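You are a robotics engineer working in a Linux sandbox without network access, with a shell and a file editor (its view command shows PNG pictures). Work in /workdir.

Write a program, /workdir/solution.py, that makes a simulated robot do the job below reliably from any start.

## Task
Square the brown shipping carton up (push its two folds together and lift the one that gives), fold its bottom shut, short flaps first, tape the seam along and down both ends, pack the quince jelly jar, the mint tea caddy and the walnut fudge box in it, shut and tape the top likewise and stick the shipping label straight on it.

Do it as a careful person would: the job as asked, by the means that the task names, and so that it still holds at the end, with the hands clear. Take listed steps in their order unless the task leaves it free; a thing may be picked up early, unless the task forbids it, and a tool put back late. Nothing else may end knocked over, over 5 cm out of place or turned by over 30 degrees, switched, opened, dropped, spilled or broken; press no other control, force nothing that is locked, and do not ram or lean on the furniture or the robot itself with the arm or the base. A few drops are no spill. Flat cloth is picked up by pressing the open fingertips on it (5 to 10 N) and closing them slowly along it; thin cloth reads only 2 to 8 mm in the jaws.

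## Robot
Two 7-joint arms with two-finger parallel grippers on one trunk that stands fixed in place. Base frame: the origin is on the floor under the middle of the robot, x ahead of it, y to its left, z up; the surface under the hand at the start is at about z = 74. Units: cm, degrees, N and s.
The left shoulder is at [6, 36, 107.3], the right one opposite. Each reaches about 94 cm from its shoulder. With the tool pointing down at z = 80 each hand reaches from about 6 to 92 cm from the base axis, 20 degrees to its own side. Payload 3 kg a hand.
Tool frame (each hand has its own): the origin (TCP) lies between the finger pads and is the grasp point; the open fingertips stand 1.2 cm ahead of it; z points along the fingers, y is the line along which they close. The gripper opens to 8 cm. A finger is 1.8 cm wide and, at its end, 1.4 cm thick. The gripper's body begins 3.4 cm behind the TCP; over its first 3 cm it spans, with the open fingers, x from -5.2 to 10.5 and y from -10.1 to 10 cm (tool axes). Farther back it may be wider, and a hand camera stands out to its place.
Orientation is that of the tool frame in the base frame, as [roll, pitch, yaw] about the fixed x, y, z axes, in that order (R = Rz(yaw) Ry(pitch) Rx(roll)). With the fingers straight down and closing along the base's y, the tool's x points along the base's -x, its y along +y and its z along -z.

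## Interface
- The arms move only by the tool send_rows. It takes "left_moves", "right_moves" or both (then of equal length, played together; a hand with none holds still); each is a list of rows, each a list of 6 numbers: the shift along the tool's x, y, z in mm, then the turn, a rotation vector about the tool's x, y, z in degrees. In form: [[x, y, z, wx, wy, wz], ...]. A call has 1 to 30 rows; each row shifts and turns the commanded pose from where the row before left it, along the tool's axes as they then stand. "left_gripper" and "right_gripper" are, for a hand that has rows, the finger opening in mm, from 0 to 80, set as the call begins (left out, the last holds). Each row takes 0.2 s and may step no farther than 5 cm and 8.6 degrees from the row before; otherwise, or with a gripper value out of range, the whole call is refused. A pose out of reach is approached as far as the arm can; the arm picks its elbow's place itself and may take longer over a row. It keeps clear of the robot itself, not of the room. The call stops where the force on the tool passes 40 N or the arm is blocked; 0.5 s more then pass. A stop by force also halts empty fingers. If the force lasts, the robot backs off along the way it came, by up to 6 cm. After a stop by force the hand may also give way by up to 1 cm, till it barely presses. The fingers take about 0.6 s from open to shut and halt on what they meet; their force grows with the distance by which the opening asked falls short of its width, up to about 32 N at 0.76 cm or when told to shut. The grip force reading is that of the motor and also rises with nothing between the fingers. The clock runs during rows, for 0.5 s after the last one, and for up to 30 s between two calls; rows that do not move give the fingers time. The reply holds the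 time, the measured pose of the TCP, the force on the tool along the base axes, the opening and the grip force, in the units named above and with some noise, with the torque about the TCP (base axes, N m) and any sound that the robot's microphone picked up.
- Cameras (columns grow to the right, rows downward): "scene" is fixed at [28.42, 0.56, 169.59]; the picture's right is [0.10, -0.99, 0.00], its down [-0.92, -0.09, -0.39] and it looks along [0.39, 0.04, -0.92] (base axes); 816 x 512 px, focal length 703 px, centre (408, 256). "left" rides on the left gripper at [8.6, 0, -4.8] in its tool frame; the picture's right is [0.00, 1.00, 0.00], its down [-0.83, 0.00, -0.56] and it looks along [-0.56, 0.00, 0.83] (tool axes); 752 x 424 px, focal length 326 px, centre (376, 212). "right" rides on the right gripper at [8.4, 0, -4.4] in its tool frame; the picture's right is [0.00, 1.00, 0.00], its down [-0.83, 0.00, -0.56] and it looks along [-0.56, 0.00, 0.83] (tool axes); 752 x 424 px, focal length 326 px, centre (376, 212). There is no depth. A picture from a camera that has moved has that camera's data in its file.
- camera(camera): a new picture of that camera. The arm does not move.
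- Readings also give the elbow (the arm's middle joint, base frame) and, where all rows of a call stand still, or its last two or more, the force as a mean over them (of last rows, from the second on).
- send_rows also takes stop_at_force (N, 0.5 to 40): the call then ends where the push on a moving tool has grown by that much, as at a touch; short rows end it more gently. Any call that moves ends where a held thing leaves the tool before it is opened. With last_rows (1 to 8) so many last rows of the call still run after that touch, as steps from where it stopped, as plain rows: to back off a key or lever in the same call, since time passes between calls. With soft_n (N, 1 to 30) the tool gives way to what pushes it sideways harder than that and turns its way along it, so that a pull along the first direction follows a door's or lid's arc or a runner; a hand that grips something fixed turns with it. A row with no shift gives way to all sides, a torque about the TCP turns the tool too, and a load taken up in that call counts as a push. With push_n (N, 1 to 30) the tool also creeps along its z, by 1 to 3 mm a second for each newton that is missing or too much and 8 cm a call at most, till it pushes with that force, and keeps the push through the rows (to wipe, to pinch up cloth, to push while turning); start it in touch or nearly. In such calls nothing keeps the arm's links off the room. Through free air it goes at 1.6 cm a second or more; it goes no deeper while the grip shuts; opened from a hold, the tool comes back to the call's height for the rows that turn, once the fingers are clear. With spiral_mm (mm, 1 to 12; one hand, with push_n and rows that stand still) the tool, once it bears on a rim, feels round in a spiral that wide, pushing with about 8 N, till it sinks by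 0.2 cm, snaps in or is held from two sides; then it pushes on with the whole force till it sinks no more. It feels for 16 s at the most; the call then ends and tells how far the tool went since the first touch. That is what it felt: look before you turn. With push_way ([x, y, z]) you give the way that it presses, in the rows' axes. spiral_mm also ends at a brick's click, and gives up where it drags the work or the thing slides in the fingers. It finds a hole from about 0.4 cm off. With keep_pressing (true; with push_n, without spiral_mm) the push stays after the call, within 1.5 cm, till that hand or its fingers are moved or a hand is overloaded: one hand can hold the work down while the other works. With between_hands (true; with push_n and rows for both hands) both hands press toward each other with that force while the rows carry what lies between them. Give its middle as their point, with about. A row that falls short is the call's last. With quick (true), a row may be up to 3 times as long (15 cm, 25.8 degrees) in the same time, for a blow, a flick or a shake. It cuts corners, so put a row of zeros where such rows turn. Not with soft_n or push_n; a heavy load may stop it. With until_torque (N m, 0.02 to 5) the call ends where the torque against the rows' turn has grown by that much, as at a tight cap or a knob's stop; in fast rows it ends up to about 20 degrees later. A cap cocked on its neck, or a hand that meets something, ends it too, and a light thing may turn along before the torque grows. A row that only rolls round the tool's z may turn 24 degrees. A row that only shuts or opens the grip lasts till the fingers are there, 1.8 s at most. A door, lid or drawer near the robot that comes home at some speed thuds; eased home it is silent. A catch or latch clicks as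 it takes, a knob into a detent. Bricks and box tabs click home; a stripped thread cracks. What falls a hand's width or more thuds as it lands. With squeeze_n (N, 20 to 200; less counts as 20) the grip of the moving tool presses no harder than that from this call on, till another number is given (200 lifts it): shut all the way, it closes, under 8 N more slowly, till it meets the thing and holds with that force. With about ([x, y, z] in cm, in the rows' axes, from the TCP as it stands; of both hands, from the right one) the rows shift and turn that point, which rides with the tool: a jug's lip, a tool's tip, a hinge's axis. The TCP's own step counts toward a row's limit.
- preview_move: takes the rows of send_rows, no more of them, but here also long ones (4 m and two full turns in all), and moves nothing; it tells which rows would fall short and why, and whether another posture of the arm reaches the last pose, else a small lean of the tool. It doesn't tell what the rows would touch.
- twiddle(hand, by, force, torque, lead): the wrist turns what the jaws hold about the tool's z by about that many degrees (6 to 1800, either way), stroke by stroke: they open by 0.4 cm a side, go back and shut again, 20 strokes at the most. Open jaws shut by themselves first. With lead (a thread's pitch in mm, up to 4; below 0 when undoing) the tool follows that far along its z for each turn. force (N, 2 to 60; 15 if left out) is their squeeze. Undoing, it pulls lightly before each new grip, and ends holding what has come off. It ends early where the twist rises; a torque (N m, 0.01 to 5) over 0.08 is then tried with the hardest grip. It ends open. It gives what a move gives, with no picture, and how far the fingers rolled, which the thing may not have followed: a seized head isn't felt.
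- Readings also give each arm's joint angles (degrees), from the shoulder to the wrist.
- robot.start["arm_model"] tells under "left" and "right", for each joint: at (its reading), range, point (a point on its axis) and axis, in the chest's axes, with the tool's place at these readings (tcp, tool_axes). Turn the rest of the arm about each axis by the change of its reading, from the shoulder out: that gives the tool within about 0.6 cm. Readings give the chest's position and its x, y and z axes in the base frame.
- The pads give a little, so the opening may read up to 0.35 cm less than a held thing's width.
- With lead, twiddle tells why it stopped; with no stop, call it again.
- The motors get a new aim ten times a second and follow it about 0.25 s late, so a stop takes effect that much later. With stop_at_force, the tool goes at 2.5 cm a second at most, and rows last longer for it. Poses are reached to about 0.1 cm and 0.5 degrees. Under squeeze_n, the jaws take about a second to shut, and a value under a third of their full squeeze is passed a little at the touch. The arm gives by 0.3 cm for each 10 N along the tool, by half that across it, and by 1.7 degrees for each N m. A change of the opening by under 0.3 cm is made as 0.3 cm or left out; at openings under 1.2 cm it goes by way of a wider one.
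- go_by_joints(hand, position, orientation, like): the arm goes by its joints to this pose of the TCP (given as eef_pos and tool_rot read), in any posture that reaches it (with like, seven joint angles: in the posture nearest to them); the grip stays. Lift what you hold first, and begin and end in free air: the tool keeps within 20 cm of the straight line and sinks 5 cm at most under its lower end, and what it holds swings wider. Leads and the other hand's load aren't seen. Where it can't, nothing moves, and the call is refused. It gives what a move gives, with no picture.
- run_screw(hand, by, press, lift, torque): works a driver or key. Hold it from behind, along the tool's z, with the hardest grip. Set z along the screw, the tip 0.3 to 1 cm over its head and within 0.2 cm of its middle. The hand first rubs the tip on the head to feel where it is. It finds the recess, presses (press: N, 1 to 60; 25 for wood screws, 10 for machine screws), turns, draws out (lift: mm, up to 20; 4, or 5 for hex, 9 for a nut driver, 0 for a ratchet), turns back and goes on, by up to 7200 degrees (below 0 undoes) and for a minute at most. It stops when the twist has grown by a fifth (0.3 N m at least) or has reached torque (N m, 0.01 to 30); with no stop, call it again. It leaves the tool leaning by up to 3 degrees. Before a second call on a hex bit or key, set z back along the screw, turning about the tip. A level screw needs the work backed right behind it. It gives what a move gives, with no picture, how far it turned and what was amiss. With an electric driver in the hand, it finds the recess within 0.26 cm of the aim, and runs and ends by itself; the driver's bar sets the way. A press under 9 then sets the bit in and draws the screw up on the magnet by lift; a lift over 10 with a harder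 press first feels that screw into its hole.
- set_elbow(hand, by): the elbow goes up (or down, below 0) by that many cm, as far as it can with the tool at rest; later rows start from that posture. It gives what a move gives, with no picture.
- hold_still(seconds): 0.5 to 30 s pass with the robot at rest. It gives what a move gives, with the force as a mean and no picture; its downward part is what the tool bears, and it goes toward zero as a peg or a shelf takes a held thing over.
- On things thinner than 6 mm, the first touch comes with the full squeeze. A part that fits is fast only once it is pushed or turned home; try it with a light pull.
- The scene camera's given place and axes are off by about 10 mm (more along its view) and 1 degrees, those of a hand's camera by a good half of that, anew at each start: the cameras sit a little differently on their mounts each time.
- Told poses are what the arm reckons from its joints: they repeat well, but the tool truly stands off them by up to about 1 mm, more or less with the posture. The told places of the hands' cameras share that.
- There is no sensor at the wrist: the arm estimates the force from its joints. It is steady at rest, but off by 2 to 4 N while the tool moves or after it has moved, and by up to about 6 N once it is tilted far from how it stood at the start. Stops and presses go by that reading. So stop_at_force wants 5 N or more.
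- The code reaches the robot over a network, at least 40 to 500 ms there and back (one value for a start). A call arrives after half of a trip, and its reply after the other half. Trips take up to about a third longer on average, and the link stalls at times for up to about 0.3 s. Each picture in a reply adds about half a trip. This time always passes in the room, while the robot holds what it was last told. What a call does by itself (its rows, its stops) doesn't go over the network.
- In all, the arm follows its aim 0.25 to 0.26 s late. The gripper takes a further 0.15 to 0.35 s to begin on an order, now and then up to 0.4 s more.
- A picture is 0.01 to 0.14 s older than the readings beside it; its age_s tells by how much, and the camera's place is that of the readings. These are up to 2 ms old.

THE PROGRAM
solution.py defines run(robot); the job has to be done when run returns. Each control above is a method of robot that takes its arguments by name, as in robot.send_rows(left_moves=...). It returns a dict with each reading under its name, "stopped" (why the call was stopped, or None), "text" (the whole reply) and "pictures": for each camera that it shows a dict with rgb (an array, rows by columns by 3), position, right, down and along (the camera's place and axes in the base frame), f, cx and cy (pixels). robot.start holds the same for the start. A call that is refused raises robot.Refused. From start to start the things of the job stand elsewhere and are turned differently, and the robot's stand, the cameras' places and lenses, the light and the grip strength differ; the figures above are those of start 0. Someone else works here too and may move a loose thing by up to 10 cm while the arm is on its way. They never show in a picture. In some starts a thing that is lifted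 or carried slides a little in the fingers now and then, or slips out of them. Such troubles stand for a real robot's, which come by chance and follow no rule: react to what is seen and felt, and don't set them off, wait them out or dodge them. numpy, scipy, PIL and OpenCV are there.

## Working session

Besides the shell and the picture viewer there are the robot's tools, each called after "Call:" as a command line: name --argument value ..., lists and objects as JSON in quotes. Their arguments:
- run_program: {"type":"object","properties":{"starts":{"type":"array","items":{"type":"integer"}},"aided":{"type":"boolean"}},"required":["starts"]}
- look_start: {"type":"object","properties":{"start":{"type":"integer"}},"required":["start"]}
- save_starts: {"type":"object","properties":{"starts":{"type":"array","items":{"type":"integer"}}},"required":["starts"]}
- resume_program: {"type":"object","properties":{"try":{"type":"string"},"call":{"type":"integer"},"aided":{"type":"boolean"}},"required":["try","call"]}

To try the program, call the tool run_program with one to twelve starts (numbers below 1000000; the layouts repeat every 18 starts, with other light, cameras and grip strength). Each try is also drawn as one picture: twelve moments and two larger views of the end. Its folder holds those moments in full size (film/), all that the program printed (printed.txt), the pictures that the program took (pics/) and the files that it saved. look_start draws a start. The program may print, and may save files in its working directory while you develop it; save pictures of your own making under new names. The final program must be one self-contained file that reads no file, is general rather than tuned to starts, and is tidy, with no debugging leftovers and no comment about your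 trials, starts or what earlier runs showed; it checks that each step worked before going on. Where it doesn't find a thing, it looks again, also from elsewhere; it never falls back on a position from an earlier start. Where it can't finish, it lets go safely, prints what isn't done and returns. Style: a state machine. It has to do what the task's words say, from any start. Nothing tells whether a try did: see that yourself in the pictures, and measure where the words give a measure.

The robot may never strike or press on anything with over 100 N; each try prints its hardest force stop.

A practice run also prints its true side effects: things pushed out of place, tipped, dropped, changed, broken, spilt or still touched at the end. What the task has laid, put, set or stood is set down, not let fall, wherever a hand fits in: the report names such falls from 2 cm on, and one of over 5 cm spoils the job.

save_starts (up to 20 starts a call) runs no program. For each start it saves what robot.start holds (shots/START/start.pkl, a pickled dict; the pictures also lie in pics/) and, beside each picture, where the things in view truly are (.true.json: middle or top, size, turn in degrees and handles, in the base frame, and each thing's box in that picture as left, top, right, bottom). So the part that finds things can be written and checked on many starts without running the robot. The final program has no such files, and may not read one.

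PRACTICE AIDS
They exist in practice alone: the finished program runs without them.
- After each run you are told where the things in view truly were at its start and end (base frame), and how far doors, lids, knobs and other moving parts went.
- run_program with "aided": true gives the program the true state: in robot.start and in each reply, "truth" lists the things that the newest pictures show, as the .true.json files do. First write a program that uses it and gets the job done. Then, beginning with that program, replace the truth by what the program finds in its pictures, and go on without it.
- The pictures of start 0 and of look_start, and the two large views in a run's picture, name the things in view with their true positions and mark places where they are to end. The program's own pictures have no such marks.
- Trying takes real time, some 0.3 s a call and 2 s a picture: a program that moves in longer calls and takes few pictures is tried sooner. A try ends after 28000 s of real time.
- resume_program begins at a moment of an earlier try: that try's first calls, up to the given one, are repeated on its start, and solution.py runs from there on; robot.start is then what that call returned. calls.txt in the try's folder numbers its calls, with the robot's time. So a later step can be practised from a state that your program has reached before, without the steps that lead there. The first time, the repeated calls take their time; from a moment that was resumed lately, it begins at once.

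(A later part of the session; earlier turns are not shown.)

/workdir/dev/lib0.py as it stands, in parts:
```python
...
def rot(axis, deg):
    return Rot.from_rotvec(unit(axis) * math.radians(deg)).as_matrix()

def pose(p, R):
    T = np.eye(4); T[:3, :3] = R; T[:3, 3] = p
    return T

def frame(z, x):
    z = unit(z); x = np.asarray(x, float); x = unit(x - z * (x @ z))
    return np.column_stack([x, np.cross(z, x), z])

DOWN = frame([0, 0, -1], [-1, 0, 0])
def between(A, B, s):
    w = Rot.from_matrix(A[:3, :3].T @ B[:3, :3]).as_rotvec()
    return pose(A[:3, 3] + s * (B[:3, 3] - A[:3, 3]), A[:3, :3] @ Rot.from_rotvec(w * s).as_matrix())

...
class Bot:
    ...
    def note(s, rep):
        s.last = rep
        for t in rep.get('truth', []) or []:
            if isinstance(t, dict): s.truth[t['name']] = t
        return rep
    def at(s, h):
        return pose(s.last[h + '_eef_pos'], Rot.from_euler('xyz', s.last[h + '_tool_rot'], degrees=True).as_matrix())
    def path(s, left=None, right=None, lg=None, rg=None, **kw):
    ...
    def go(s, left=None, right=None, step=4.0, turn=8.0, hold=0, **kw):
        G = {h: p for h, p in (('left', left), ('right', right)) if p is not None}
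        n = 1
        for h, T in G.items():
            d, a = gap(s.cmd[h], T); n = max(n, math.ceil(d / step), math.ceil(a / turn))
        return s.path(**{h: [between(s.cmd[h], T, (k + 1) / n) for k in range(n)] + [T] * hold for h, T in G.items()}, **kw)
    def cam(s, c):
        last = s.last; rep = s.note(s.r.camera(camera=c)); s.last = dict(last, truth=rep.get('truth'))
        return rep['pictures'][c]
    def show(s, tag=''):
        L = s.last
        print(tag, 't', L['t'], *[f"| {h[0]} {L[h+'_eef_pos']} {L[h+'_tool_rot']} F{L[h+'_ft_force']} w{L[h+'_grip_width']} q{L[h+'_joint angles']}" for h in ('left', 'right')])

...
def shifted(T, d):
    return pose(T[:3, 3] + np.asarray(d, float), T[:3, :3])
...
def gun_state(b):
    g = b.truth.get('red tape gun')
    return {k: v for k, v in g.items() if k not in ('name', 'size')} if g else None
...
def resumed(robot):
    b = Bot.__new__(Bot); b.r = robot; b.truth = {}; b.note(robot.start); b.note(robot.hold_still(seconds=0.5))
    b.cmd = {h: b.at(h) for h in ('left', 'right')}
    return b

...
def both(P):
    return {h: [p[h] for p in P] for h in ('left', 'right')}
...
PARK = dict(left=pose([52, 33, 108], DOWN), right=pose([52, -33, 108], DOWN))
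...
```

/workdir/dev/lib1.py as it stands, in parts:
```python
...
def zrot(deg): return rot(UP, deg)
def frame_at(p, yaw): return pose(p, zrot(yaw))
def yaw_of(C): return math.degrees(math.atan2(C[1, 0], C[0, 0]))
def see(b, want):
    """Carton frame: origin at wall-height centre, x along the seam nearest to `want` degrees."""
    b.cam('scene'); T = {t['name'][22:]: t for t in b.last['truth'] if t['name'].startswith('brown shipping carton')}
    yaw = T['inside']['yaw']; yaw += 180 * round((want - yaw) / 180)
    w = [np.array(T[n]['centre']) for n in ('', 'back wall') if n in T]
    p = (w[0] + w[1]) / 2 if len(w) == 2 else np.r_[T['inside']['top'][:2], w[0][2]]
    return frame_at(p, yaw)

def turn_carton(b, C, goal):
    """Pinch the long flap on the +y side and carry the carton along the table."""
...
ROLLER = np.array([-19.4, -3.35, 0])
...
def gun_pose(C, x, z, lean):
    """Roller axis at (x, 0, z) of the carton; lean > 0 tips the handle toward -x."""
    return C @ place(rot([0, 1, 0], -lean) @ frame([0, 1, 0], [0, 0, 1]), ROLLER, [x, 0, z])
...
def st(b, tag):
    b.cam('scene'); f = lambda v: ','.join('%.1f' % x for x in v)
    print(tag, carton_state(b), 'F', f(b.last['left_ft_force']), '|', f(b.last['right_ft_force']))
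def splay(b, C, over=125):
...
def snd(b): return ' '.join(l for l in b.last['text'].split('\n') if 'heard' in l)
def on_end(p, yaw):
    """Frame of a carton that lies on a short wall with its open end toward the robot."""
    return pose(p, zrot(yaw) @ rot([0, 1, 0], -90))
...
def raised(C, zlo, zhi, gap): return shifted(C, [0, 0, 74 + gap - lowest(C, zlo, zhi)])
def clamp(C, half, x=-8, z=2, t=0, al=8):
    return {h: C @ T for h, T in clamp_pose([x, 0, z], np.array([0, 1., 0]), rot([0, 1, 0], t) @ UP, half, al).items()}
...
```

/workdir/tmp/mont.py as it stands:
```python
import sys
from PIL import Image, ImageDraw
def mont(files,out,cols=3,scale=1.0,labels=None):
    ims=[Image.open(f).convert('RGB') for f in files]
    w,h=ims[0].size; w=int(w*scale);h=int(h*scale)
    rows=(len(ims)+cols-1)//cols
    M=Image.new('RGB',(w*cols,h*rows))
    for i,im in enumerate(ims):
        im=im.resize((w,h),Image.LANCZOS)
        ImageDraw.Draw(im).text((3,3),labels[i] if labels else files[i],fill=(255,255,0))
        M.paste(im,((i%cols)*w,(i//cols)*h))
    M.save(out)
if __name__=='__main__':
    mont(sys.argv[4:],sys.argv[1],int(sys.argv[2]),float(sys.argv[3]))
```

Call:
resume_program --try "runs/046_start0" --call 248 --aided true

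```text
start 0: the program ran to its end; ended at 421 s after 37 calls; force stops 0; side effects: pc tools was pushed out of place; pc gun is still touched; picture: runs/050_start0/film.png
truly, at the start (base frame, cm): brown shipping carton middle [64.2, 11.5, 74.2], turned -90.0 degrees; quince jelly jar middle [81.8, 33.3, 78.7], turned 83.0 degrees; brown shipping carton inside top [59.7, 11.5, 81.8], turned -90.0 degrees; mint tea caddy middle [72.4, 34.5, 78.9], turned 83.0 degrees; walnut fudge box middle [62.9, 35.7, 77.2], turned 83.0 degrees; shipping label middle [70.7, -21.8, 82.7], turned -86.0 degrees; label feeder middle [73.3, -21.6, 78.9], turned -86.0 degrees; brown shipping carton back wall middle [64.2, -3.5, 75.1], turned to 178.0 degrees (shut 90.0, open 0.0); brown shipping carton back top flap middle [73.1, -3.5, 75.1], turned to 0.0 degrees (shut 90.0, open 0.0); red tape gun middle [63.2, -34.8, 78.1], turned 4.0 degrees; brown shipping carton back bottom flap middle [55.3, -3.5, 75.1], turned to 0.0 degrees (shut 90.0, open 0.0); mailing board middle [64.3, -29.5, 74.6], turned -86.0 degrees; brown shipping carton left bottom flap middle [55.7, 15.0, 74.8], turned to 0.0 degrees (shut 90.0, open 0.0); gift board middle [72.4, 34.5, 74.6], turned 83.0 degrees; brown shipping carton left wall middle [64.2, 15.0, 74.8], turned to 2.0 degrees (shut 90.0, open 0.0); brown shipping carton front bottom flap middle [55.3, 11.5, 74.2], turned to 0.0 degrees (shut 90.0, open 0.0)
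truly, at the end (base frame, cm): brown shipping carton middle [60.7, 10.2, 86.6], turned -179.0 degrees; quince jelly jar middle [81.8, 33.3, 78.7], turned 83.0 degrees; brown shipping carton inside top [60.8, 2.5, 91.1], turned -179.0 degrees; mint tea caddy middle [72.3, 34.5, 78.9], turned 83.0 degrees; walnut fudge box middle [62.9, 35.7, 77.2], turned 83.0 degrees; shipping label middle [69.8, -30.2, 82.7], turned -90.0 degrees; red tape gun middle [36.0, -19.1, 99.6], turned -2.0 degrees; brown shipping carton front bottom flap middle [60.8, 6.4, 91.7], turned to 90.3 degrees (shut 90.0, open 0.0); brown shipping carton right wall middle [49.6, 2.3, 86.6], turned to 89.8 degrees (shut 90.0, open 0.0); brown shipping carton right bottom flap middle [53.5, 2.4, 91.3], turned to 90.0 degrees (shut 90.0, open 0.0); laundry lamp switch middle [64.0, 66.6, 110.1], turned to 12.0 degrees (shut -12.0, open 12.0); brown shipping carton back bottom flap middle [60.9, -1.4, 91.7], turned to 90.3 degrees (shut 90.0, open 0.0); brown shipping carton back wall middle [60.9, -5.2, 86.6], turned to 90.2 degrees (shut 90.0, open 0.0); brown shipping carton left bottom flap middle [68.2, 2.6, 91.3], turned to 90.0 degrees (shut 90.0, open 0.0); brown shipping carton front top flap middle [60.7, 10.1, 77.8], turned to 1.0 degrees (shut 90.0, open 0.0); gift board middle [72.4, 34.5, 74.6], turned 83.0 degrees
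truly, parts that move: brown shipping carton back wall turns from 90 (shut) to 0 (open) degrees: 178 at the start, 90.1 to 178 on the way, 90.2 at the end; brown shipping carton back top flap turns from 90 (shut) to 0 (open) degrees: 0 at the start, 0 to 0 on the way, 0 at the end; brown shipping carton back bottom flap turns from 90 (shut) to 0 (open) degrees: 0 at the start, 0 to 90.3 on the way, 90.3 at the end; brown shipping carton left bottom flap turns from 90 (shut) to 0 (open) degrees: 0 at the start, 0 to 90 on the way, 90 at the end; brown shipping carton left wall turns from 90 (shut) to 0 (open) degrees: 2 at the start, 2 to 89.9 on the way, 89.8 at the end; brown shipping carton front bottom flap turns from 90 (shut) to 0 (open) degrees: 0 at the start, 0 to 90.3 on the way, 90.3 at the end; brown shipping carton right bottom flap turns from 90 (shut) to 0 (open) degrees: 90 at the start, 90 to 90 on the way, 90 at the end; brown shipping carton right wall turns from 90 (shut) to 0 (open) degrees: 89.9 at the start, 89.8 to 89.9 on the way, 89.8 at the end
ow 2: joint 5, 6 at its end (1 is at the sh']
SHORT ['right hand out of reach, approached as far as the arm can: row 1 (row 1: joint 5, 6 at its end (1 is at the sh']
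{'centre': [36.0, -19.1, 99.6], 'yaw': -2.0, 'tilt': 77, 'foot_top_z': [83.8, 115.4], 'handles': [[28.3, -19.4, 105.2]]} C[60.7,10.2,86.6] y-179 t90 W 89,90,- B 90,90,90,90 T -,0,1,-
right 1 ['right hand would fall short: row 1, 2, 3, 4, 5, 6, 7, 8, 9, 10, 11, 12, 13 (row 1: joint 5, 6 at its end (1 is at the shoulder); short by 2.1 cm and 5', 'right hand would fall short: row 5, 6, 7, 8, 9, 10, 11, 12, 13 (row 5: joint 5, 6 at its end (1 is at the shoulder); short by 2.9 cm and 8.0 degrees; ', 'right hand would fall short: row 5, 6, 7, 8, 9, 10, 11, 12, 13 (row 5: joint 5, 6 at its end (1 is at the shoulder); short by 3.8 cm and 10.0 degrees;', 'right hand would fall short: row 1, 2, 3, 4, 5, 6, 7, 8, 9, 10, 11, 12, 13 (row 1: joint 1, 6 at its end (1 is at the shoulder); short by 8.3 cm and 2', 'right hand would fall short: row 1, 2, 3, 4, 5, 6, 7, 8, 9, 10, 11, 12, 13 (row 1: joint 1, 6 at its end (1 is at the shoulder); short by 16.9 cm and ']
right -1 ['right hand would fall short: row 5, 6, 7, 8, 9, 10, 11, 12, 13 (row 5: joint 5, 6 at its end (1 is at the shoulder); short by 0.7 cm and 3.0 degrees; ', 'right hand would fall short: row 6, 7, 8, 9, 10, 11, 12, 13 (row 6: joint 5, 6 at its end (1 is at the shoulder); short by 0.8 cm and 5.0 degrees; ano', 'right hand would fall short: row 6, 7, 8, 9, 10, 11, 12, 13 (row 6: joint 3, 5 at its end (1 is at the shoulder); short by 1.5 cm and 9.0 degrees; ano', "right hand would fall short: row 1 (row 1: the arm can't take that pose from this posture; short by 6.1 cm and 18.0 degrees; another posture of the ar", 'right hand would fall short: row 1, 2, 3, 4, 5, 6, 7, 8, 9, 10, 11, 12, 13 (row 1: joint 1, 6 at its end (1 is at the shoulder); short by 8.2 cm and 2']
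left 1 ['every row is in reach', 'every row is in reach', 'every row is in reach', 'every row is in reach', 'every row is in reach']
left -1 ['every row is in reach', 'left hand would fall short: row 1, 2, 3, 4, 5 (row 1: the arm would meet the other arm; short by 4.2 cm and 4.0 degrees; another posture of the arm re', 'left hand would fall short: row 1, 2, 3 (row 1: the arm would meet the other arm; short by 3.0 cm and 3.0 degrees; another posture of the arm reaches ', 'every row is in reach', 'every row is in reach']
['stopped', 'text', 'every row is in reach', 'truth', 'pictures']
```

```bash
cd /workdir; head -12 runs/050_start0/printed.txt | cut -c1-150; cat > dev/t7.py <<'E'
def run(robot):
    b = resumed(robot); C = frame_at([60.9, 2.5, 86.6], 1); ROLLER[:] = [-19.1, -3.4, 0]
    q = lambda tag: print(tag, snd(b), b.last['right_joint angles'])
    b.go(right=shifted(b.cmd['right'], [-2, 0, 0]), step=.6); q('back')
    b.go(left=shifted(b.cmd['left'], [0, 0, 8]), step=2); b.go(left=PARK['left'])
    b.go(right=gun_pose(C, -14.5, 7, 60), turn=5); q('up'); b.go(right=gun_pose(C, -8, 10, 20), turn=5); q('up')
    b.go(right=shifted(gun_pose(C, -4, 10, 10), [0, -22, 0]), turn=5); q('side')
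    a = math.radians(0); u = np.array([math.cos(a), math.sin(a), 0]); v = np.array([-u[1], u[0], 0])
    p = np.array([61.4, -42.6, 78.2]) - 4.4 * u - 1.5 * v; R = frame([0, 0, -1], -u)
    b.go(right=pose(p + [0, 0, 24], R), turn=5); q('r2')
    b.go(right=pose(p + [0, 0, 2], R), step=1.5); b.go(right=pose(p - [0, 0, .5], R), step=.3, stop_at_force=6); print(b.at('right')[:3, 3], snd(b))
    b.go(right=b.cmd['right'], hold=4, rg=40); b.go(right=shifted(b.cmd['right'], -2 * u), step=.6); b.go(right=shifted(b.cmd['right'], [0, 0, 12]), step=2)
    b.go(right=PARK['right']); b.cam('scene'); print(gun_state(b)); q('park')
    C = see(b, 0); kw = dict(x=-7, z=1.5, t=-30)
    b.go(**{h: shifted(T, [0, 0, 9]) for h, T in clamp(C, 11, **kw).items()}, lg=50, rg=50, turn=6); b.go(**clamp(C, 9, **kw), step=1.5); b.show()
    b.go(**clamp(C, 7, **kw), step=.15, stop_at_force=6); half = (b.at('left')[1, 3] - b.at('right')[1, 3]) / 2 - (clamp(C, 0, **kw)['left'][1, 3] - C[1, 3]); print('half', half)
    half -= .3; b.go(**clamp(C, half, **kw), step=.15); st(b, 'clamped')
    E = on_end([62, 2.5, 85.35], 0) @ pose([0, 0, 0], rot([1, 0, 0], 180))
    E = pose([62, 2.5, 85.35], rot([0, 1, 0], 90))
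    for ks in ((0, 1, 2, 3, 4, 5, 6), (7, 8, 9, 10, 11, 12), (13, 14, 15, 16, 17, 18)):
        b.path(**both([clamp(raised(between(C, E, k / 18), -12.7, 5.3, min(1.2, .5 + k * .3)), half, **kw) for k in ks])); st(b, 'tip')
    b.go(**clamp(raised(E, -12.7, 5.3, 0), half, **kw), step=.2); st(b, 'down'); b.show()
    b.go(**clamp(E, 11, **kw), step=.5); b.go(**{h: shifted(T, [0, 0, 8]) for h, T in clamp(E, 14, **kw).items()}); b.go(**PARK, turn=6); st(b, 'on end'); b.show()
E
cat dev/lib0.py dev/lib1.py dev/t7.py > solution.py
```

```text
back 
left 
away 0 
away 1 
away 2 heard: snap
SHORT ["right hand out of reach, approached as far as the arm can: row 1 (row 1: the arm would meet the robot's body; "]
away 3 
SHORT ['right hand out of reach, approached as far as the arm can: row 5 (row 5: joint 5, 6 at its end (1 is at the sh']
r1 
SHORT ['right hand out of reach, approached as far as the arm can: row 1 (row 1: joint 5, 6 at its end (1 is at the sh']
r2 
SHORT ['right hand out of reach, approached as far as the arm can: row 1 (row 1: joint 5, 6 at its end (1 is at the sh']
```

Call:
resume_program --try "runs/046_start0" --call 248 --aided true

```text
start 0: the program ran to its end; ended at 452 s after 33 calls; force stops 0; side effects: pc tools was pushed out of place; picture: runs/051_start0/film.png
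truly, at the start (base frame, cm): brown shipping carton middle [64.2, 11.5, 74.2], turned -90.0 degrees; quince jelly jar middle [81.8, 33.3, 78.7], turned 83.0 degrees; brown shipping carton inside top [59.7, 11.5, 81.8], turned -90.0 degrees; mint tea caddy middle [72.4, 34.5, 78.9], turned 83.0 degrees; walnut fudge box middle [62.9, 35.7, 77.2], turned 83.0 degrees; shipping label middle [70.7, -21.8, 82.7], turned -86.0 degrees; label feeder middle [73.3, -21.6, 78.9], turned -86.0 degrees; brown shipping carton back wall middle [64.2, -3.5, 75.1], turned to 178.0 degrees (shut 90.0, open 0.0); brown shipping carton back top flap middle [73.1, -3.5, 75.1], turned to 0.0 degrees (shut 90.0, open 0.0); red tape gun middle [63.2, -34.8, 78.1], turned 4.0 degrees; brown shipping carton back bottom flap middle [55.3, -3.5, 75.1], turned to 0.0 degrees (shut 90.0, open 0.0); mailing board middle [64.3, -29.5, 74.6], turned -86.0 degrees; brown shipping carton left bottom flap middle [55.7, 15.0, 74.8], turned to 0.0 degrees (shut 90.0, open 0.0); gift board middle [72.4, 34.5, 74.6], turned 83.0 degrees; brown shipping carton left wall middle [64.2, 15.0, 74.8], turned to 2.0 degrees (shut 90.0, open 0.0); brown shipping carton front bottom flap middle [55.3, 11.5, 74.2], turned to 0.0 degrees (shut 90.0, open 0.0)
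truly, at the end (base frame, cm): brown shipping carton middle [59.3, 9.9, 85.4], turned -79.0 degrees; quince jelly jar middle [81.8, 33.3, 78.7], turned 83.0 degrees; mint tea caddy middle [72.3, 34.5, 78.9], turned 83.0 degrees; walnut fudge box middle [62.9, 35.7, 77.2], turned 83.0 degrees; shipping label middle [69.8, -30.2, 82.7], turned -90.0 degrees; brown shipping carton front top flap middle [50.6, 8.2, 85.4], turned to 1.0 degrees (shut 90.0, open 0.0); red tape gun middle [62.5, -42.5, 78.1], turned 0.0 degrees; brown shipping carton right wall middle [60.7, 2.3, 96.5], turned to 89.8 degrees (shut 90.0, open 0.0); brown shipping carton right top flap middle [52.4, 0.8, 96.5], turned to 0.2 degrees (shut 90.0, open 0.0); brown shipping carton back top flap middle [53.5, -6.8, 85.3], turned to -0.1 degrees (shut 90.0, open 0.0); mailing board middle [62.9, -37.4, 74.6], turned -90.0 degrees; label feeder middle [72.4, -30.2, 78.9], turned -90.0 degrees; brown shipping carton front bottom flap middle [65.0, 7.1, 85.4], turned to 90.3 degrees (shut 90.0, open 0.0); brown shipping carton back wall middle [62.2, -5.2, 85.3], turned to 90.2 degrees (shut 90.0, open 0.0); gift board middle [72.4, 34.5, 74.6], turned 83.0 degrees; brown shipping carton back bottom flap middle [66.4, -0.5, 85.4], turned to 90.3 degrees (shut 90.0, open 0.0)
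truly, parts that move: brown shipping carton back wall turns from 90 (shut) to 0 (open) degrees: 178 at the start, 90.2 to 178 on the way, 90.2 at the end; brown shipping carton back top flap turns from 90 (shut) to 0 (open) degrees: 0 at the start, -0.1 to 1.1 on the way, -0.1 at the end; brown shipping carton back bottom flap turns from 90 (shut) to 0 (open) degrees: 0 at the start, 0 to 90.3 on the way, 90.3 at the end; brown shipping carton left bottom flap turns from 90 (shut) to 0 (open) degrees: 0 at the start, 0 to 90 on the way, 90 at the end; brown shipping carton left wall turns from 90 (shut) to 0 (open) degrees: 2 at the start, 2 to 89.8 on the way, 89.8 at the end; brown shipping carton front bottom flap turns from 90 (shut) to 0 (open) degrees: 0 at the start, 0 to 90.3 on the way, 90.3 at the end; brown shipping carton right bottom flap turns from 90 (shut) to 0 (open) degrees: 90 at the start, 90 to 90 on the way, 90 at the end; brown shipping carton right wall turns from 90 (shut) to 0 (open) degrees: 89.8 at the start, 89.8 to 89.8 on the way, 89.8 at the end
back  [-14.6, 15.9, 49.9, 159.7, 121.9, 74.5, -78.2]
up  [-8.4, -26.6, 47.2, 163.3, 128.4, 83.7, -21.7]
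up heard: snap [-17.6, -5.7, 41.5, 133.0, 107.6, 74.7, 28.3]
side  [-29.7, 1.3, 24.0, 126.2, 85.4, 94.9, 41.0]
r2  [-27.9, -2.7, 18.7, 128.7, 0.9, 53.2, -9.7]
[ 57.58 -44.25  78.18] 
{'centre': [62.5, -42.5, 78.1], 'yaw': 0.0, 'tilt': 0, 'foot_top_z': [75.2, 81.0], 'handles': [[53.1, -44.2, 78.1]]}
park  [-27.8, -18.4, 29.4, 134.3, 10.2, 61.2, -4.4]
 t 430.9 | l [53.62, 12.72, 87.08] [-104.4, -59.1, -163.0] F[-1.9, 1.3, -3.7] w5.02 q[44.9, 36.3, -40.1, 132.4, 109.2, 98.7, -6.3] | r [54.62, -7.98, 88.01] [103.3, -58.2, 165.5] F[1.7, 1.6, 1.8] w5.02 q[-18.9, 33.7, 31.1, 127.8, 91.4, 64.1, -10.0]
half 8.072028263790942
clamped C[60.9,10.1,87.0] y-180 t91 W 89,90,89 B 90,90,90,90 T -,0,1,0 F -3.6,6.5,-5.1 | 4.0,-1.4,5.0
tip C[60.6,9.7,90.8] y177 t87 W 89,90,89 B -,90,90,90 T -,0,1,0 F -3.9,6.7,-5.1 | 2.0,-2.5,-1.8
tip C[60.2,9.7,90.7] y171 t86 W 89,90,89 B -,90,90,90 T -,0,1,0 F -3.0,6.0,-2.6 | 0.9,-3.3,2.6
tip C[60.5,9.7,86.6] y16 t88 W 89,90,89 B -,-,90,90 T 0,0,1,0 F -3.4,6.7,-2.1 | 3.0,-2.0,-0.6
down C[60.7,9.9,85.9] y8 t89 W 89,90,89 B -,-,90,90 T 0,0,1,0 F -0.9,4.4,0.1 | 1.9,-3.4,5.3
 t 443.1 | l [63.12, 11.68, 92.22] [94.5, -29.8, -9.4] F[-0.9, 4.4, 0.1] w4.98 q[34.0, 43.9, -35.4, 107.4, 101.3, 106.3, 96.1] | r [63.08, -6.81, 92.24] [-94.4, -30.2, 9.0] F[1.9, -3.4, 5.3] w4.98 q[-14.8, 41.7, 27.8, 106.8, 77.0, 72.3, 96.8]
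on end C[59.3,9.9,85.4] y-79 t90 W 89,90,- B -,-,90,- T -,0,1,0 F 0.1,-0.4,-1.5 | 1.9,4.6,1.1
 t 452.1 | l [52.2, 33.06, 108.03] [179.8, -0.1, 179.4] F[0.1, -0.4, -1.5] w5.02 q[55.9, -22.8, -48.1, 132.9, -19.0, 64.1, 18.0] | r [51.99, -33.13, 107.89] [180.0, 0.0, -179.7] F[1.9, 4.6, 1.1] w5.02 q[-20.7, -16.6, 22.9, 134.0, 7.3, 61.5, -2.4]
```

```bash
cd /workdir; tail -2 runs/051_start0/calls.txt; cat >> dev/lib1.py <<'E'
def pinch_flip(b, E, goal, zlo):
    g = pose([8.4, 7.65, 11.5], rot([0, 1, 0], 45) @ DOWN)
    b.go(left=E @ g @ pose([0, 0, -9], np.eye(3)), lg=45, turn=6); b.go(left=E @ g, step=1); b.show()
    b.go(left=E @ g, hold=5, lg=0); st(b, 'pinch %g' % b.last['left_grip_width'])
    for ks in (range(0, 8), range(8, 16), range(16, 25)):
        b.path(left=[raised(between(E, goal, max(0, k - 2) / 22), zlo, 12.7, min(2.5, .5 + k * .5)) @ g for k in ks]); st(b, 'flip')
    b.go(left=raised(goal, zlo, 12.7, 0) @ g, step=.3); st(b, 'down'); b.show()
    b.go(left=b.cmd['left'], hold=4, lg=30); b.go(left=b.cmd['left'] @ pose([0, 0, -6], np.eye(3)), step=1.5); b.go(left=PARK['left'], turn=6)
def carry(b, pick, put, opening, tag):
    b.go(left=shifted(pick, [0, 0, 10]), lg=80, turn=6); b.go(left=pick, step=1.5)
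    b.go(left=pick, hold=6, lg=0, squeeze_n=20); w = b.last['left_grip_width']
    top = 74 + 18 + 1.5 + (pick[2, 3] - 75.2)
    up = lambda T: pose([T[0, 3], T[1, 3], top], T[:3, :3])
    b.go(left=up(pick), step=2); b.note(b.r.hold_still(seconds=.6)); print(tag, 'w', w, b.last['left_grip_width'], b.last['left_ft_force'])
    b.go(left=up(put[0]), step=2, turn=5)
    for T in put: b.go(left=T, step=.5, stop_at_force=12); print('  at', np.round(b.at('left')[:3, 3] - T[:3, 3], 1), b.last['left_ft_force'], b.last['stopped'])
    b.go(left=b.cmd['left'], hold=4, lg=w * 10 + 9); print('  ', snd(b))
    for T in put[-2::-1]: b.go(left=T, step=1)
    b.go(left=up(put[0]), step=2); b.cam('left')
E
cat > dev/p1.py <<'E'
def run(robot):
    b = resumed(robot); b.cam('scene')
    E = on_end([60.75, 2.35, 85.35], 11)
    pinch_flip(b, E, frame_at([59, 3, 79.3], 90), -5.3)
    C = see(b, 90); print(C[:3, 3], yaw_of(C)); turn_carton(b, C, frame_at([59, 3, C[2, 3]], 0))
    C = see(b, 0); print(C[:3, 3], yaw_of(C)); splay(b, C); b.go(**PARK)
    C = see(b, 0); print(C[:3, 3], yaw_of(C))
    at = lambda x, y, h, R: C @ pose([x, y, h - 5.3], R)
    t = b.truth['mint tea caddy']; R = zrot(-90) @ DOWN
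    carry(b, pose(np.r_[t['centre'][:2], 82.7 - .7], zrot(-20) @ DOWN), [at(4, .3, 11.5, DOWN), at(5.7, .3, 10.5, DOWN), at(5.7, .3, 7.55, DOWN)], 52, 'caddy')
    t = b.truth['walnut fudge box']; L = rot([1, 0, 0], 5) @ R
    carry(b, pose(np.r_[t['centre'][:2], 79.2 + .1], zrot(t['yaw'] - 90) @ L), [at(0, -3.2, 16, L), at(0, -3.2, 6, L)], 46, 'fudge')
    t = b.truth['quince jelly jar']; L = rot([1, 0, 0], 12) @ R
    carry(b, pose(np.r_[t['centre'][:2], 82.3 - 1], L), [at(0, 4.15, 16, L), at(0, 4.15, 6.45, L)], 54, 'jar')
    b.go(left=PARK['left']); b.cam('scene'); print(C[:3, 3], *[(b.truth[n]['centre'], b.truth[n]['tilt']) for n in ('mint tea caddy', 'walnut fudge box', 'quince jelly jar')])
E
cat dev/lib0.py dev/lib1.py dev/p1.py > solution.py
```

```text
280 452.1 s send_rows
281 452.2 s camera
```

Call:
resume_program --try "runs/051_start0" --call 281 --aided true

```text
start 0: the program ran to its end; ended at 628 s after 88 calls; force stops 0; side effects: pc tools was pushed out of place; walnut fudge box was let fall 2 cm into its place; picture: runs/052_start0/film.png
truly, at the start (base frame, cm): brown shipping carton middle [64.2, 11.5, 74.2], turned -90.0 degrees; quince jelly jar middle [81.8, 33.3, 78.7], turned 83.0 degrees; brown shipping carton inside top [59.7, 11.5, 81.8], turned -90.0 degrees; mint tea caddy middle [72.4, 34.5, 78.9], turned 83.0 degrees; walnut fudge box middle [62.9, 35.7, 77.2], turned 83.0 degrees; shipping label middle [70.7, -21.8, 82.7], turned -86.0 degrees; label feeder middle [73.3, -21.6, 78.9], turned -86.0 degrees; brown shipping carton back wall middle [64.2, -3.5, 75.1], turned to 178.0 degrees (shut 90.0, open 0.0); brown shipping carton back top flap middle [73.1, -3.5, 75.1], turned to 0.0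 degrees (shut 90.0, open 0.0); red tape gun middle [63.2, -34.8, 78.1], turned 4.0 degrees; brown shipping carton back bottom flap middle [55.3, -3.5, 75.1], turned to 0.0 degrees (shut 90.0, open 0.0); mailing board middle [64.3, -29.5, 74.6], turned -86.0 degrees; brown shipping carton left bottom flap middle [55.7, 15.0, 74.8], turned to 0.0 degrees (shut 90.0, open 0.0); gift board middle [72.4, 34.5, 74.6], turned 83.0 degrees; brown shipping carton left wall middle [64.2, 15.0, 74.8], turned to 2.0 degrees (shut 90.0, open 0.0); brown shipping carton front bottom flap middle [55.3, 11.5, 74.2], turned to 0.0 degrees (shut 90.0, open 0.0)
truly, at the end (base frame, cm): brown shipping carton middle [59.0, 10.7, 79.2], turned 0.0 degrees; quince jelly jar middle [58.8, 7.1, 77.9], turned 82.0 degrees; brown shipping carton inside top [59.0, 3.0, 74.8], turned 0.0 degrees; mint tea caddy middle [64.6, 3.1, 78.5], turned 102.0 degrees; walnut fudge box middle [59.1, -0.4, 76.4], turned 90.0 degrees; shipping label middle [69.8, -30.2, 82.7], turned -90.0 degrees; brown shipping carton front top flap middle [59.0, 14.3, 85.4], turned to -73.8 degrees (shut 90.0, open 0.0); red tape gun middle [62.4, -42.4, 78.1], turned 0.0 degrees; brown shipping carton back top flap middle [59.0, -8.4, 85.4], turned to -73.5 degrees (shut 90.0, open 0.0); mailing board middle [62.9, -37.4, 74.6], turned -90.0 degrees; label feeder middle [72.4, -30.2, 78.9], turned -90.0 degrees; brown shipping carton left top flap middle [47.9, 3.0, 87.7], turned to 0.4 degrees (shut 90.0, open 0.0); gift board middle [72.4, 34.5, 74.6], turned 83.0 degrees; brown shipping carton right top flap middle [70.2, 3.0, 87.7], turned to 0.2 degrees (shut 90.0, open 0.0); brown shipping carton back wall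 middle [59.0, -4.7, 79.2], turned to 90.2 degrees (shut 90.0, open 0.0); brown shipping carton left wall middle [47.8, 3.0, 79.2], turned to 89.8 degrees (shut 90.0, open 0.0)
truly, parts that move: brown shipping carton back wall turns from 90 (shut) to 0 (open) degrees: 178 at the start, 90.2 to 178 on the way, 90.2 at the end; brown shipping carton back top flap turns from 90 (shut) to 0 (open) degrees: 0 at the start, -122.8 to 0 on the way, -73.5 at the end; brown shipping carton back bottom flap turns from 90 (shut) to 0 (open) degrees: 0 at the start, 0 to 90.3 on the way, 90.1 at the end; brown shipping carton left bottom flap turns from 90 (shut) to 0 (open) degrees: 0 at the start, 0 to 89.9 on the way, 89.8 at the end; brown shipping carton left wall turns from 90 (shut) to 0 (open) degrees: 2 at the start, 2 to 89.8 on the way, 89.8 at the end; brown shipping carton front bottom flap turns from 90 (shut) to 0 (open) degrees: 0 at the start, 0 to 90.3 on the way, 90.1 at the end; brown shipping carton right bottom flap turns from 90 (shut) to 0 (open) degrees: 90 at the start, 89.8 to 90 on the way, 89.8 at the end; brown shipping carton right wall turns from 90 (shut) to 0 (open) degrees: 89.8 at the start, 89.8 to 89.8 on the way, 89.8 at the end
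179.7, 0.0, 180.0] F[-0.3, -0.3, 1.5] w5.02 q[-20.4, -16.6, 22.4, 133.9, 7.5, 61.7, -2.4]
pinch 0.3 C[60.5,9.9,85.4] y-78 t90 W 89,90,89 B -,-,90,90 T 0,0,1,0 F -0.6,1.8,-0.1 | -0.4,-0.2,1.4
flip C[58.0,9.7,88.4] y56 t79 W 89,90,89 B -,-,90,90 T 0,0,0,0 F 0.1,0.5,-0.6 | 0.9,1.5,0.7
flip C[53.7,7.3,86.0] y69 t76 W 89,90,89 B -,90,90,90 T 0,0,-1,0 F -0.3,0.7,-0.1 | 0.9,1.3,0.4
flip C[51.0,3.0,80.6] y89 t93 W 89,90,89 B -,89,90,90 T 0,0,-2,0 F -2.3,0.5,-1.8 | 0.6,1.8,1.5
down C[51.2,3.1,79.2] y89 t90 W 89,90,89 B -,89,90,90 T 0,0,1,0 F -5.1,2.0,31.2 | 0.7,2.3,0.7
 t 470.5 | l [51.45, 11.47, 91.94] [-179.6, -45.2, -90.4] F[-5.1, 2.0, 31.2] w0.3 q[-5.2, 8.8, 25.4, 137.7, 70.3, 41.1, 50.8] | r [51.9, -33.13, 108.11] [179.7, 0.0, 180.0] F[0.7, 2.3, 0.7] w5.02 q[-20.4, -16.6, 22.4, 133.9, 7.5, 61.7, -2.4]
[59.1  3.  79.2] 89.99999999999999
pinch 0.33 [-0.2, 0.5, 0.9]
turned C[59.1,10.6,79.2] y0 t90 W 89,90,89 B 89,89,90,- T 0,0,0,0 |L 58.9,10.7,90.2 F -1.5,0.4,0.5 |R 52.0,-33.1,108.1 F 1.6,3.8,-1.1
[59.1  2.9 79.2] 0.0
in C[59.1,10.6,79.2] y0 t90 W 89,90,89 B 89,-,90,90 T 0,0,0,0 F -1.3,0.1,0.0 | 1.5,2.1,2.1
out 25 C[59.0,10.6,79.2] y0 t90 W 89,90,89 B 89,-,90,90 T 0,0,-22,-23 F -1.6,-4.1,1.9 | 0.1,8.3,-1.1
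out 50 C[59.0,10.6,79.2] y0 t90 W 89,90,89 B -,89,90,90 T 0,0,-45,-45 F 0.0,-5.4,3.6 | 0.7,7.9,6.3
out 75 C[59.0,10.6,79.2] y0 t90 W 89,90,89 B -,89,90,90 T 0,0,-71,-71 F -0.6,-1.3,6.5 | -1.4,4.0,7.8
out 95 C[59.0,10.6,79.2] y0 t90 W 89,90,89 B -,89,90,90 T 0,0,-91,-92 F -0.6,-3.7,6.1 | -0.4,6.7,5.6
out 110 C[59.0,10.6,79.2] y0 t90 W 89,90,- B 89,89,90,90 T 0,0,-106,-107 F -0.5,1.4,7.4 | -1.2,0.6,5.8
out 125 C[59.0,10.6,79.2] y0 t90 W 89,90,89 B 89,89,90,90 T 0,0,-122,-122 F -0.9,5.5,4.3 | -1.5,-4.2,4.4
splayed C? W 89,90,89 B 89,89,90,90 T 0,0,-73,-73 F 0.6,1.1,-0.3 | 0.1,2.9,2.0
[59.   3.  79.2] 0.0
caddy w 5.08 5.08 [0.1, -0.1, -1.1]
  at [-0.  -0.1 -0.3] [-0.4, 0.0, -0.2] None
  at [-0.1 -0.1 -0.2] [-1.4, 0.0, -0.3] None
  at [-0.1 -0.1 -0.1] [-0.6, -0.1, 3.6] None
   
fudge w 4.29 4.29 [0.7, 0.2, -1.9]
  at [-0.   0.  -0.2] [0.5, 0.9, -1.4] None
  at [ 0.  -0.1  0.4] [0.7, 1.5, 3.3] stopped in row 20 (left hand): the force on the tool changed by as much as was asked; the commanded pose now lies on the row's line, as far along as the tool got
   
jar w 5.28 5.28 [0.3, -1.7, -3.0]
  at [-0.1  0.  -0.1] [-0.1, 0.2, -1.6] None
  at [-0.2  0.1  0.1] [-1.8, 1.2, 4.7] None
   
[59.   3.  79.2] ([64.6, 3.1, 78.5], 0) ([59.1, -0.4, 76.4], 0) ([58.8, 7.1, 77.9], 0)
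```

```bash
cd /workdir; ls runs/052_start0/pics | grep png | tail -5; tail -2 runs/052_start0/calls.txt; python3 tmp/mont.py tmp/m.png 2 0.8 $(ls runs/052_start0/pics/*png | tail -4)
```

```text
388_scene.png
403_left.png
416_left.png
429_left.png
431_scene.png
368 628.3 s send_rows
369 628.3 s camera
```

View /workdir/tmp/m.png

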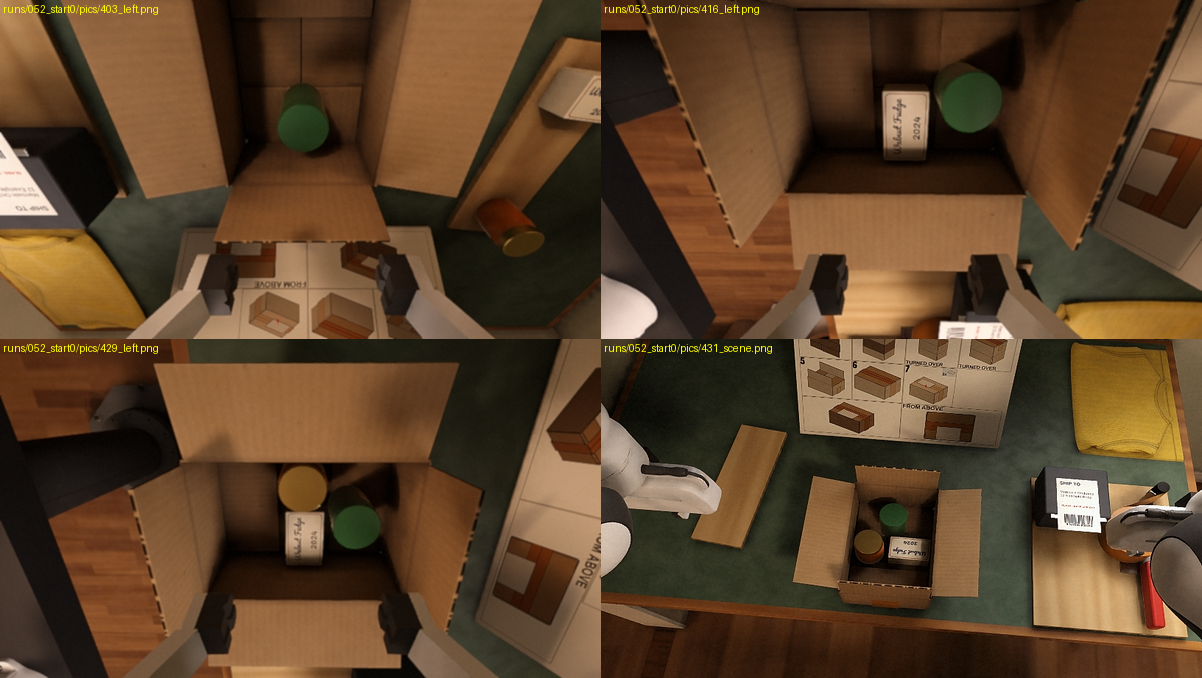

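```bash
cd /workdir; cat dev/t4.py dev/t5.py; cut -c1-170 runs/043_start0/printed.txt | sed -E 's/C\[([^ ]*) [^F]*FL/\1 FL/' | head -18
```

```text
def run(robot):
    b = resumed(robot); C = see(b, 0)
    take_gun(b)
    b.go(left=hold_pose(C, -8, 14), lg=40); b.go(left=hold_pose(C, -8, 6.2), step=.8)
    b.go(left=hold_pose(C, -8, 5.3 - .9), step=.3); tb(b, 'hold')
    b.go(right=gun_pose(C, 14.5, 9, -10)); b.go(right=gun_pose(C, 14.5, -1.5, -10), step=1.5, hold=2); tb(b, 'ready')
    for x in (12.9, 12.6, 12.3, 12.0, 11.7, 11.4):
        b.go(right=gun_pose(C, x, -1.5, -10), step=.3, hold=3); tb(b, 'press %g' % x)
    for z in (0, 1.5, 3, 4.5):
        b.go(right=gun_pose(C, x, z, -10), step=.4); tb(b, 'up %g' % z)
    b.cam('right'); b.cam('scene'); print(gun_state(b))
def run(robot):
    b = resumed(robot); C = frame_at([59.45, 3.1, 86.6], -1); R0 = np.array([-18.21, -3.5, 0])
    def fix():
        a = handle_line(b); print('handle', np.round(a, 2)); return a
    fix(); b.cmd['right'] = b.at('right')
    b.go(right=shifted(b.cmd['right'], [1.2, 0, .6]), step=.3); b.go(right=shifted(b.cmd['right'], [0, 0, 2.5]), step=.4); tb(b, 'off')
    a = fix(); b.cam('scene'); print(gun_state(b)); ROLLER[:] = R0
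    b.go(right=gun_pose(C, 9.2, 7.6, -6), step=.4, turn=1); tb(b, 'over')
    b.go(right=gun_pose(C, 9.2, 5, -6), step=.2, stop_at_force=6); tb(b, 'land')
    for k in range(3):
        T = b.cmd['right']; press_rows(b, [T] * 3 + [shifted(T, [-.4 * i, 0, 0]) for i in range(1, 9)], [0, 0, -1], 9); tb(b, 'top')
    b.go(left=shifted(b.cmd['left'], [-2, 0, 4]), step=.6); b.go(left=pose([50, 28, 108], DOWN)); fix()
    for k in range(3):
        T = b.cmd['right']; press_rows(b, [T] * 3 + [shifted(T, [-.4 * i, 0, 0]) for i in range(1, 9)], [0, 0, -1], 9); tb(b, 'top')
    b.go(right=shifted(b.cmd['right'], [0, 0, 1.2]), step=.4); fix(); b.cam('scene'); print(gun_state(b))
    C = see(b, 0); C[1, 3] = 3.1 - .0; C = frame_at(C[:3, 3], -1)
    b.go(right=gun_pose(C, -12, 7.3, 45), step=.6, turn=4); tb(b, 'round')
    b.go(left=pose([65, 2.3, 100], DOWN), lg=50); b.go(left=pose([65, 2.3, 93.8], DOWN), step=1); b.go(left=pose([65, 2.3, 92.5], DOWN), step=.3); tb(b, 'hold'); b.show()
    b.go(right=gun_pose(C, -14, 6, 65), step=.6, turn=4); b.go(right=gun_pose(C, -14, 4.2, 80), step=.6, turn=4); fix(); tb(b, 'ready')
    b.go(right=gun_pose(C, -11, 4.2, 80), step=.2, stop_at_force=5); tb(b, 'touch')
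    T = shifted(b.cmd['right'], [.3, 0, 0]); b.go(right=T, hold=3); tb(b, 'press')
    for k in range(1, 5):
        b.go(right=shifted(T, [0, 0, -1.4 * k]), step=.35); tb(b, 'down')
    fix(); b.cam('scene'); print(gun_state(b))
{'centre': [61.4, -42.5, 78.1], 'yaw': 0.0, 'tilt': 0, 'foot_top_z': [75.2, 81.0], 'handles': [[52.1, -44.3, 78.1]]} [ 56.6 -44.1  78.2]
{'centre': [61.8, -42.3, 78.1], 'yaw': 0.0, 'tilt': 0, 'foot_top_z': [75.2, 81.0], 'handles': [[52.4, -44.0, 78.1]]} [ 57.  -44.1  78.2] 2.21
ROLLER [-18.21  -2.94   0.05]
hold 59.2,10.0,86.6] FL -0.6,1.1,15.4 |roller 59.2,-10.0,97.8 F 2.0,1.2,-3.0 Ty 0.17 w 2.21
ready 59.2,10.0,86.6] FL -0.7,1.7,15.7 |roller 74.0,2.9,85.1 F 0.9,2.4,-0.6 Ty -0.01 w 2.21
press 12.9 59.2,10.0,86.6] FL -0.6,1.6,15.4 |roller 72.4,3.0,85.0 F 3.4,0.8,-2.5 Ty 0.25 w 2.21
press 12.6 59.2,10.0,86.6] FL -0.8,1.6,15.5 |roller 72.4,2.9,85.0 F 4.8,1.9,-3.3 Ty -0.31 w 2.21
press 12.3 59.2,10.0,86.6] FL -0.9,1.6,15.6 |roller 72.4,2.9,85.0 F 7.9,1.4,-2.4 Ty -0.68 w 2.21
press 12 59.2,10.0,86.6] FL -1.0,1.5,15.5 |roller 72.2,2.9,85.0 F 7.1,1.3,-2.0 Ty -0.75 w 2.21
press 11.7 59.2,10.0,86.6] FL -1.0,1.6,15.7 |roller 72.0,2.9,85.0 F 8.6,2.0,-2.0 Ty -0.86 w 2.24
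press 11.4 59.2,10.0,86.6] FL -0.9,1.6,15.5 |roller 71.7,2.9,84.9 F 8.7,1.6,-2.9 Ty -1.01 w 2.24
up 0 59.2,10.0,86.6] FL -0.9,1.2,15.4 |roller 71.6,2.9,86.4 F 7.5,2.7,-3.6 Ty -0.84 w 2.28
up 1.5 59.2,10.0,86.6] FL -0.9,1.7,15.5 |roller 71.5,2.9,88.0 F 7.1,0.2,-4.0 Ty -0.83 w 2.28 heard: rip
up 3 59.2,10.0,86.6] FL -2.3,1.8,16.3 |roller 71.5,2.9,89.5 F 7.1,-0.1,-4.2 Ty -0.77 w 2.28 heard: rip
up 4.5 59.2,10.0,86.7] FL -1.6,1.6,15.3 |roller 71.5,2.9,90.9 F 5.9,1.7,-4.7 Ty -0.98 w 2.28 heard: rip
{'centre': [78.4, 2.8, 103.5], 'yaw': 179.0, 'tilt': 90, 'foot_top_z': [87.7, 119.4], 'handles': [[77.5, 2.8, 113.0]]}
```

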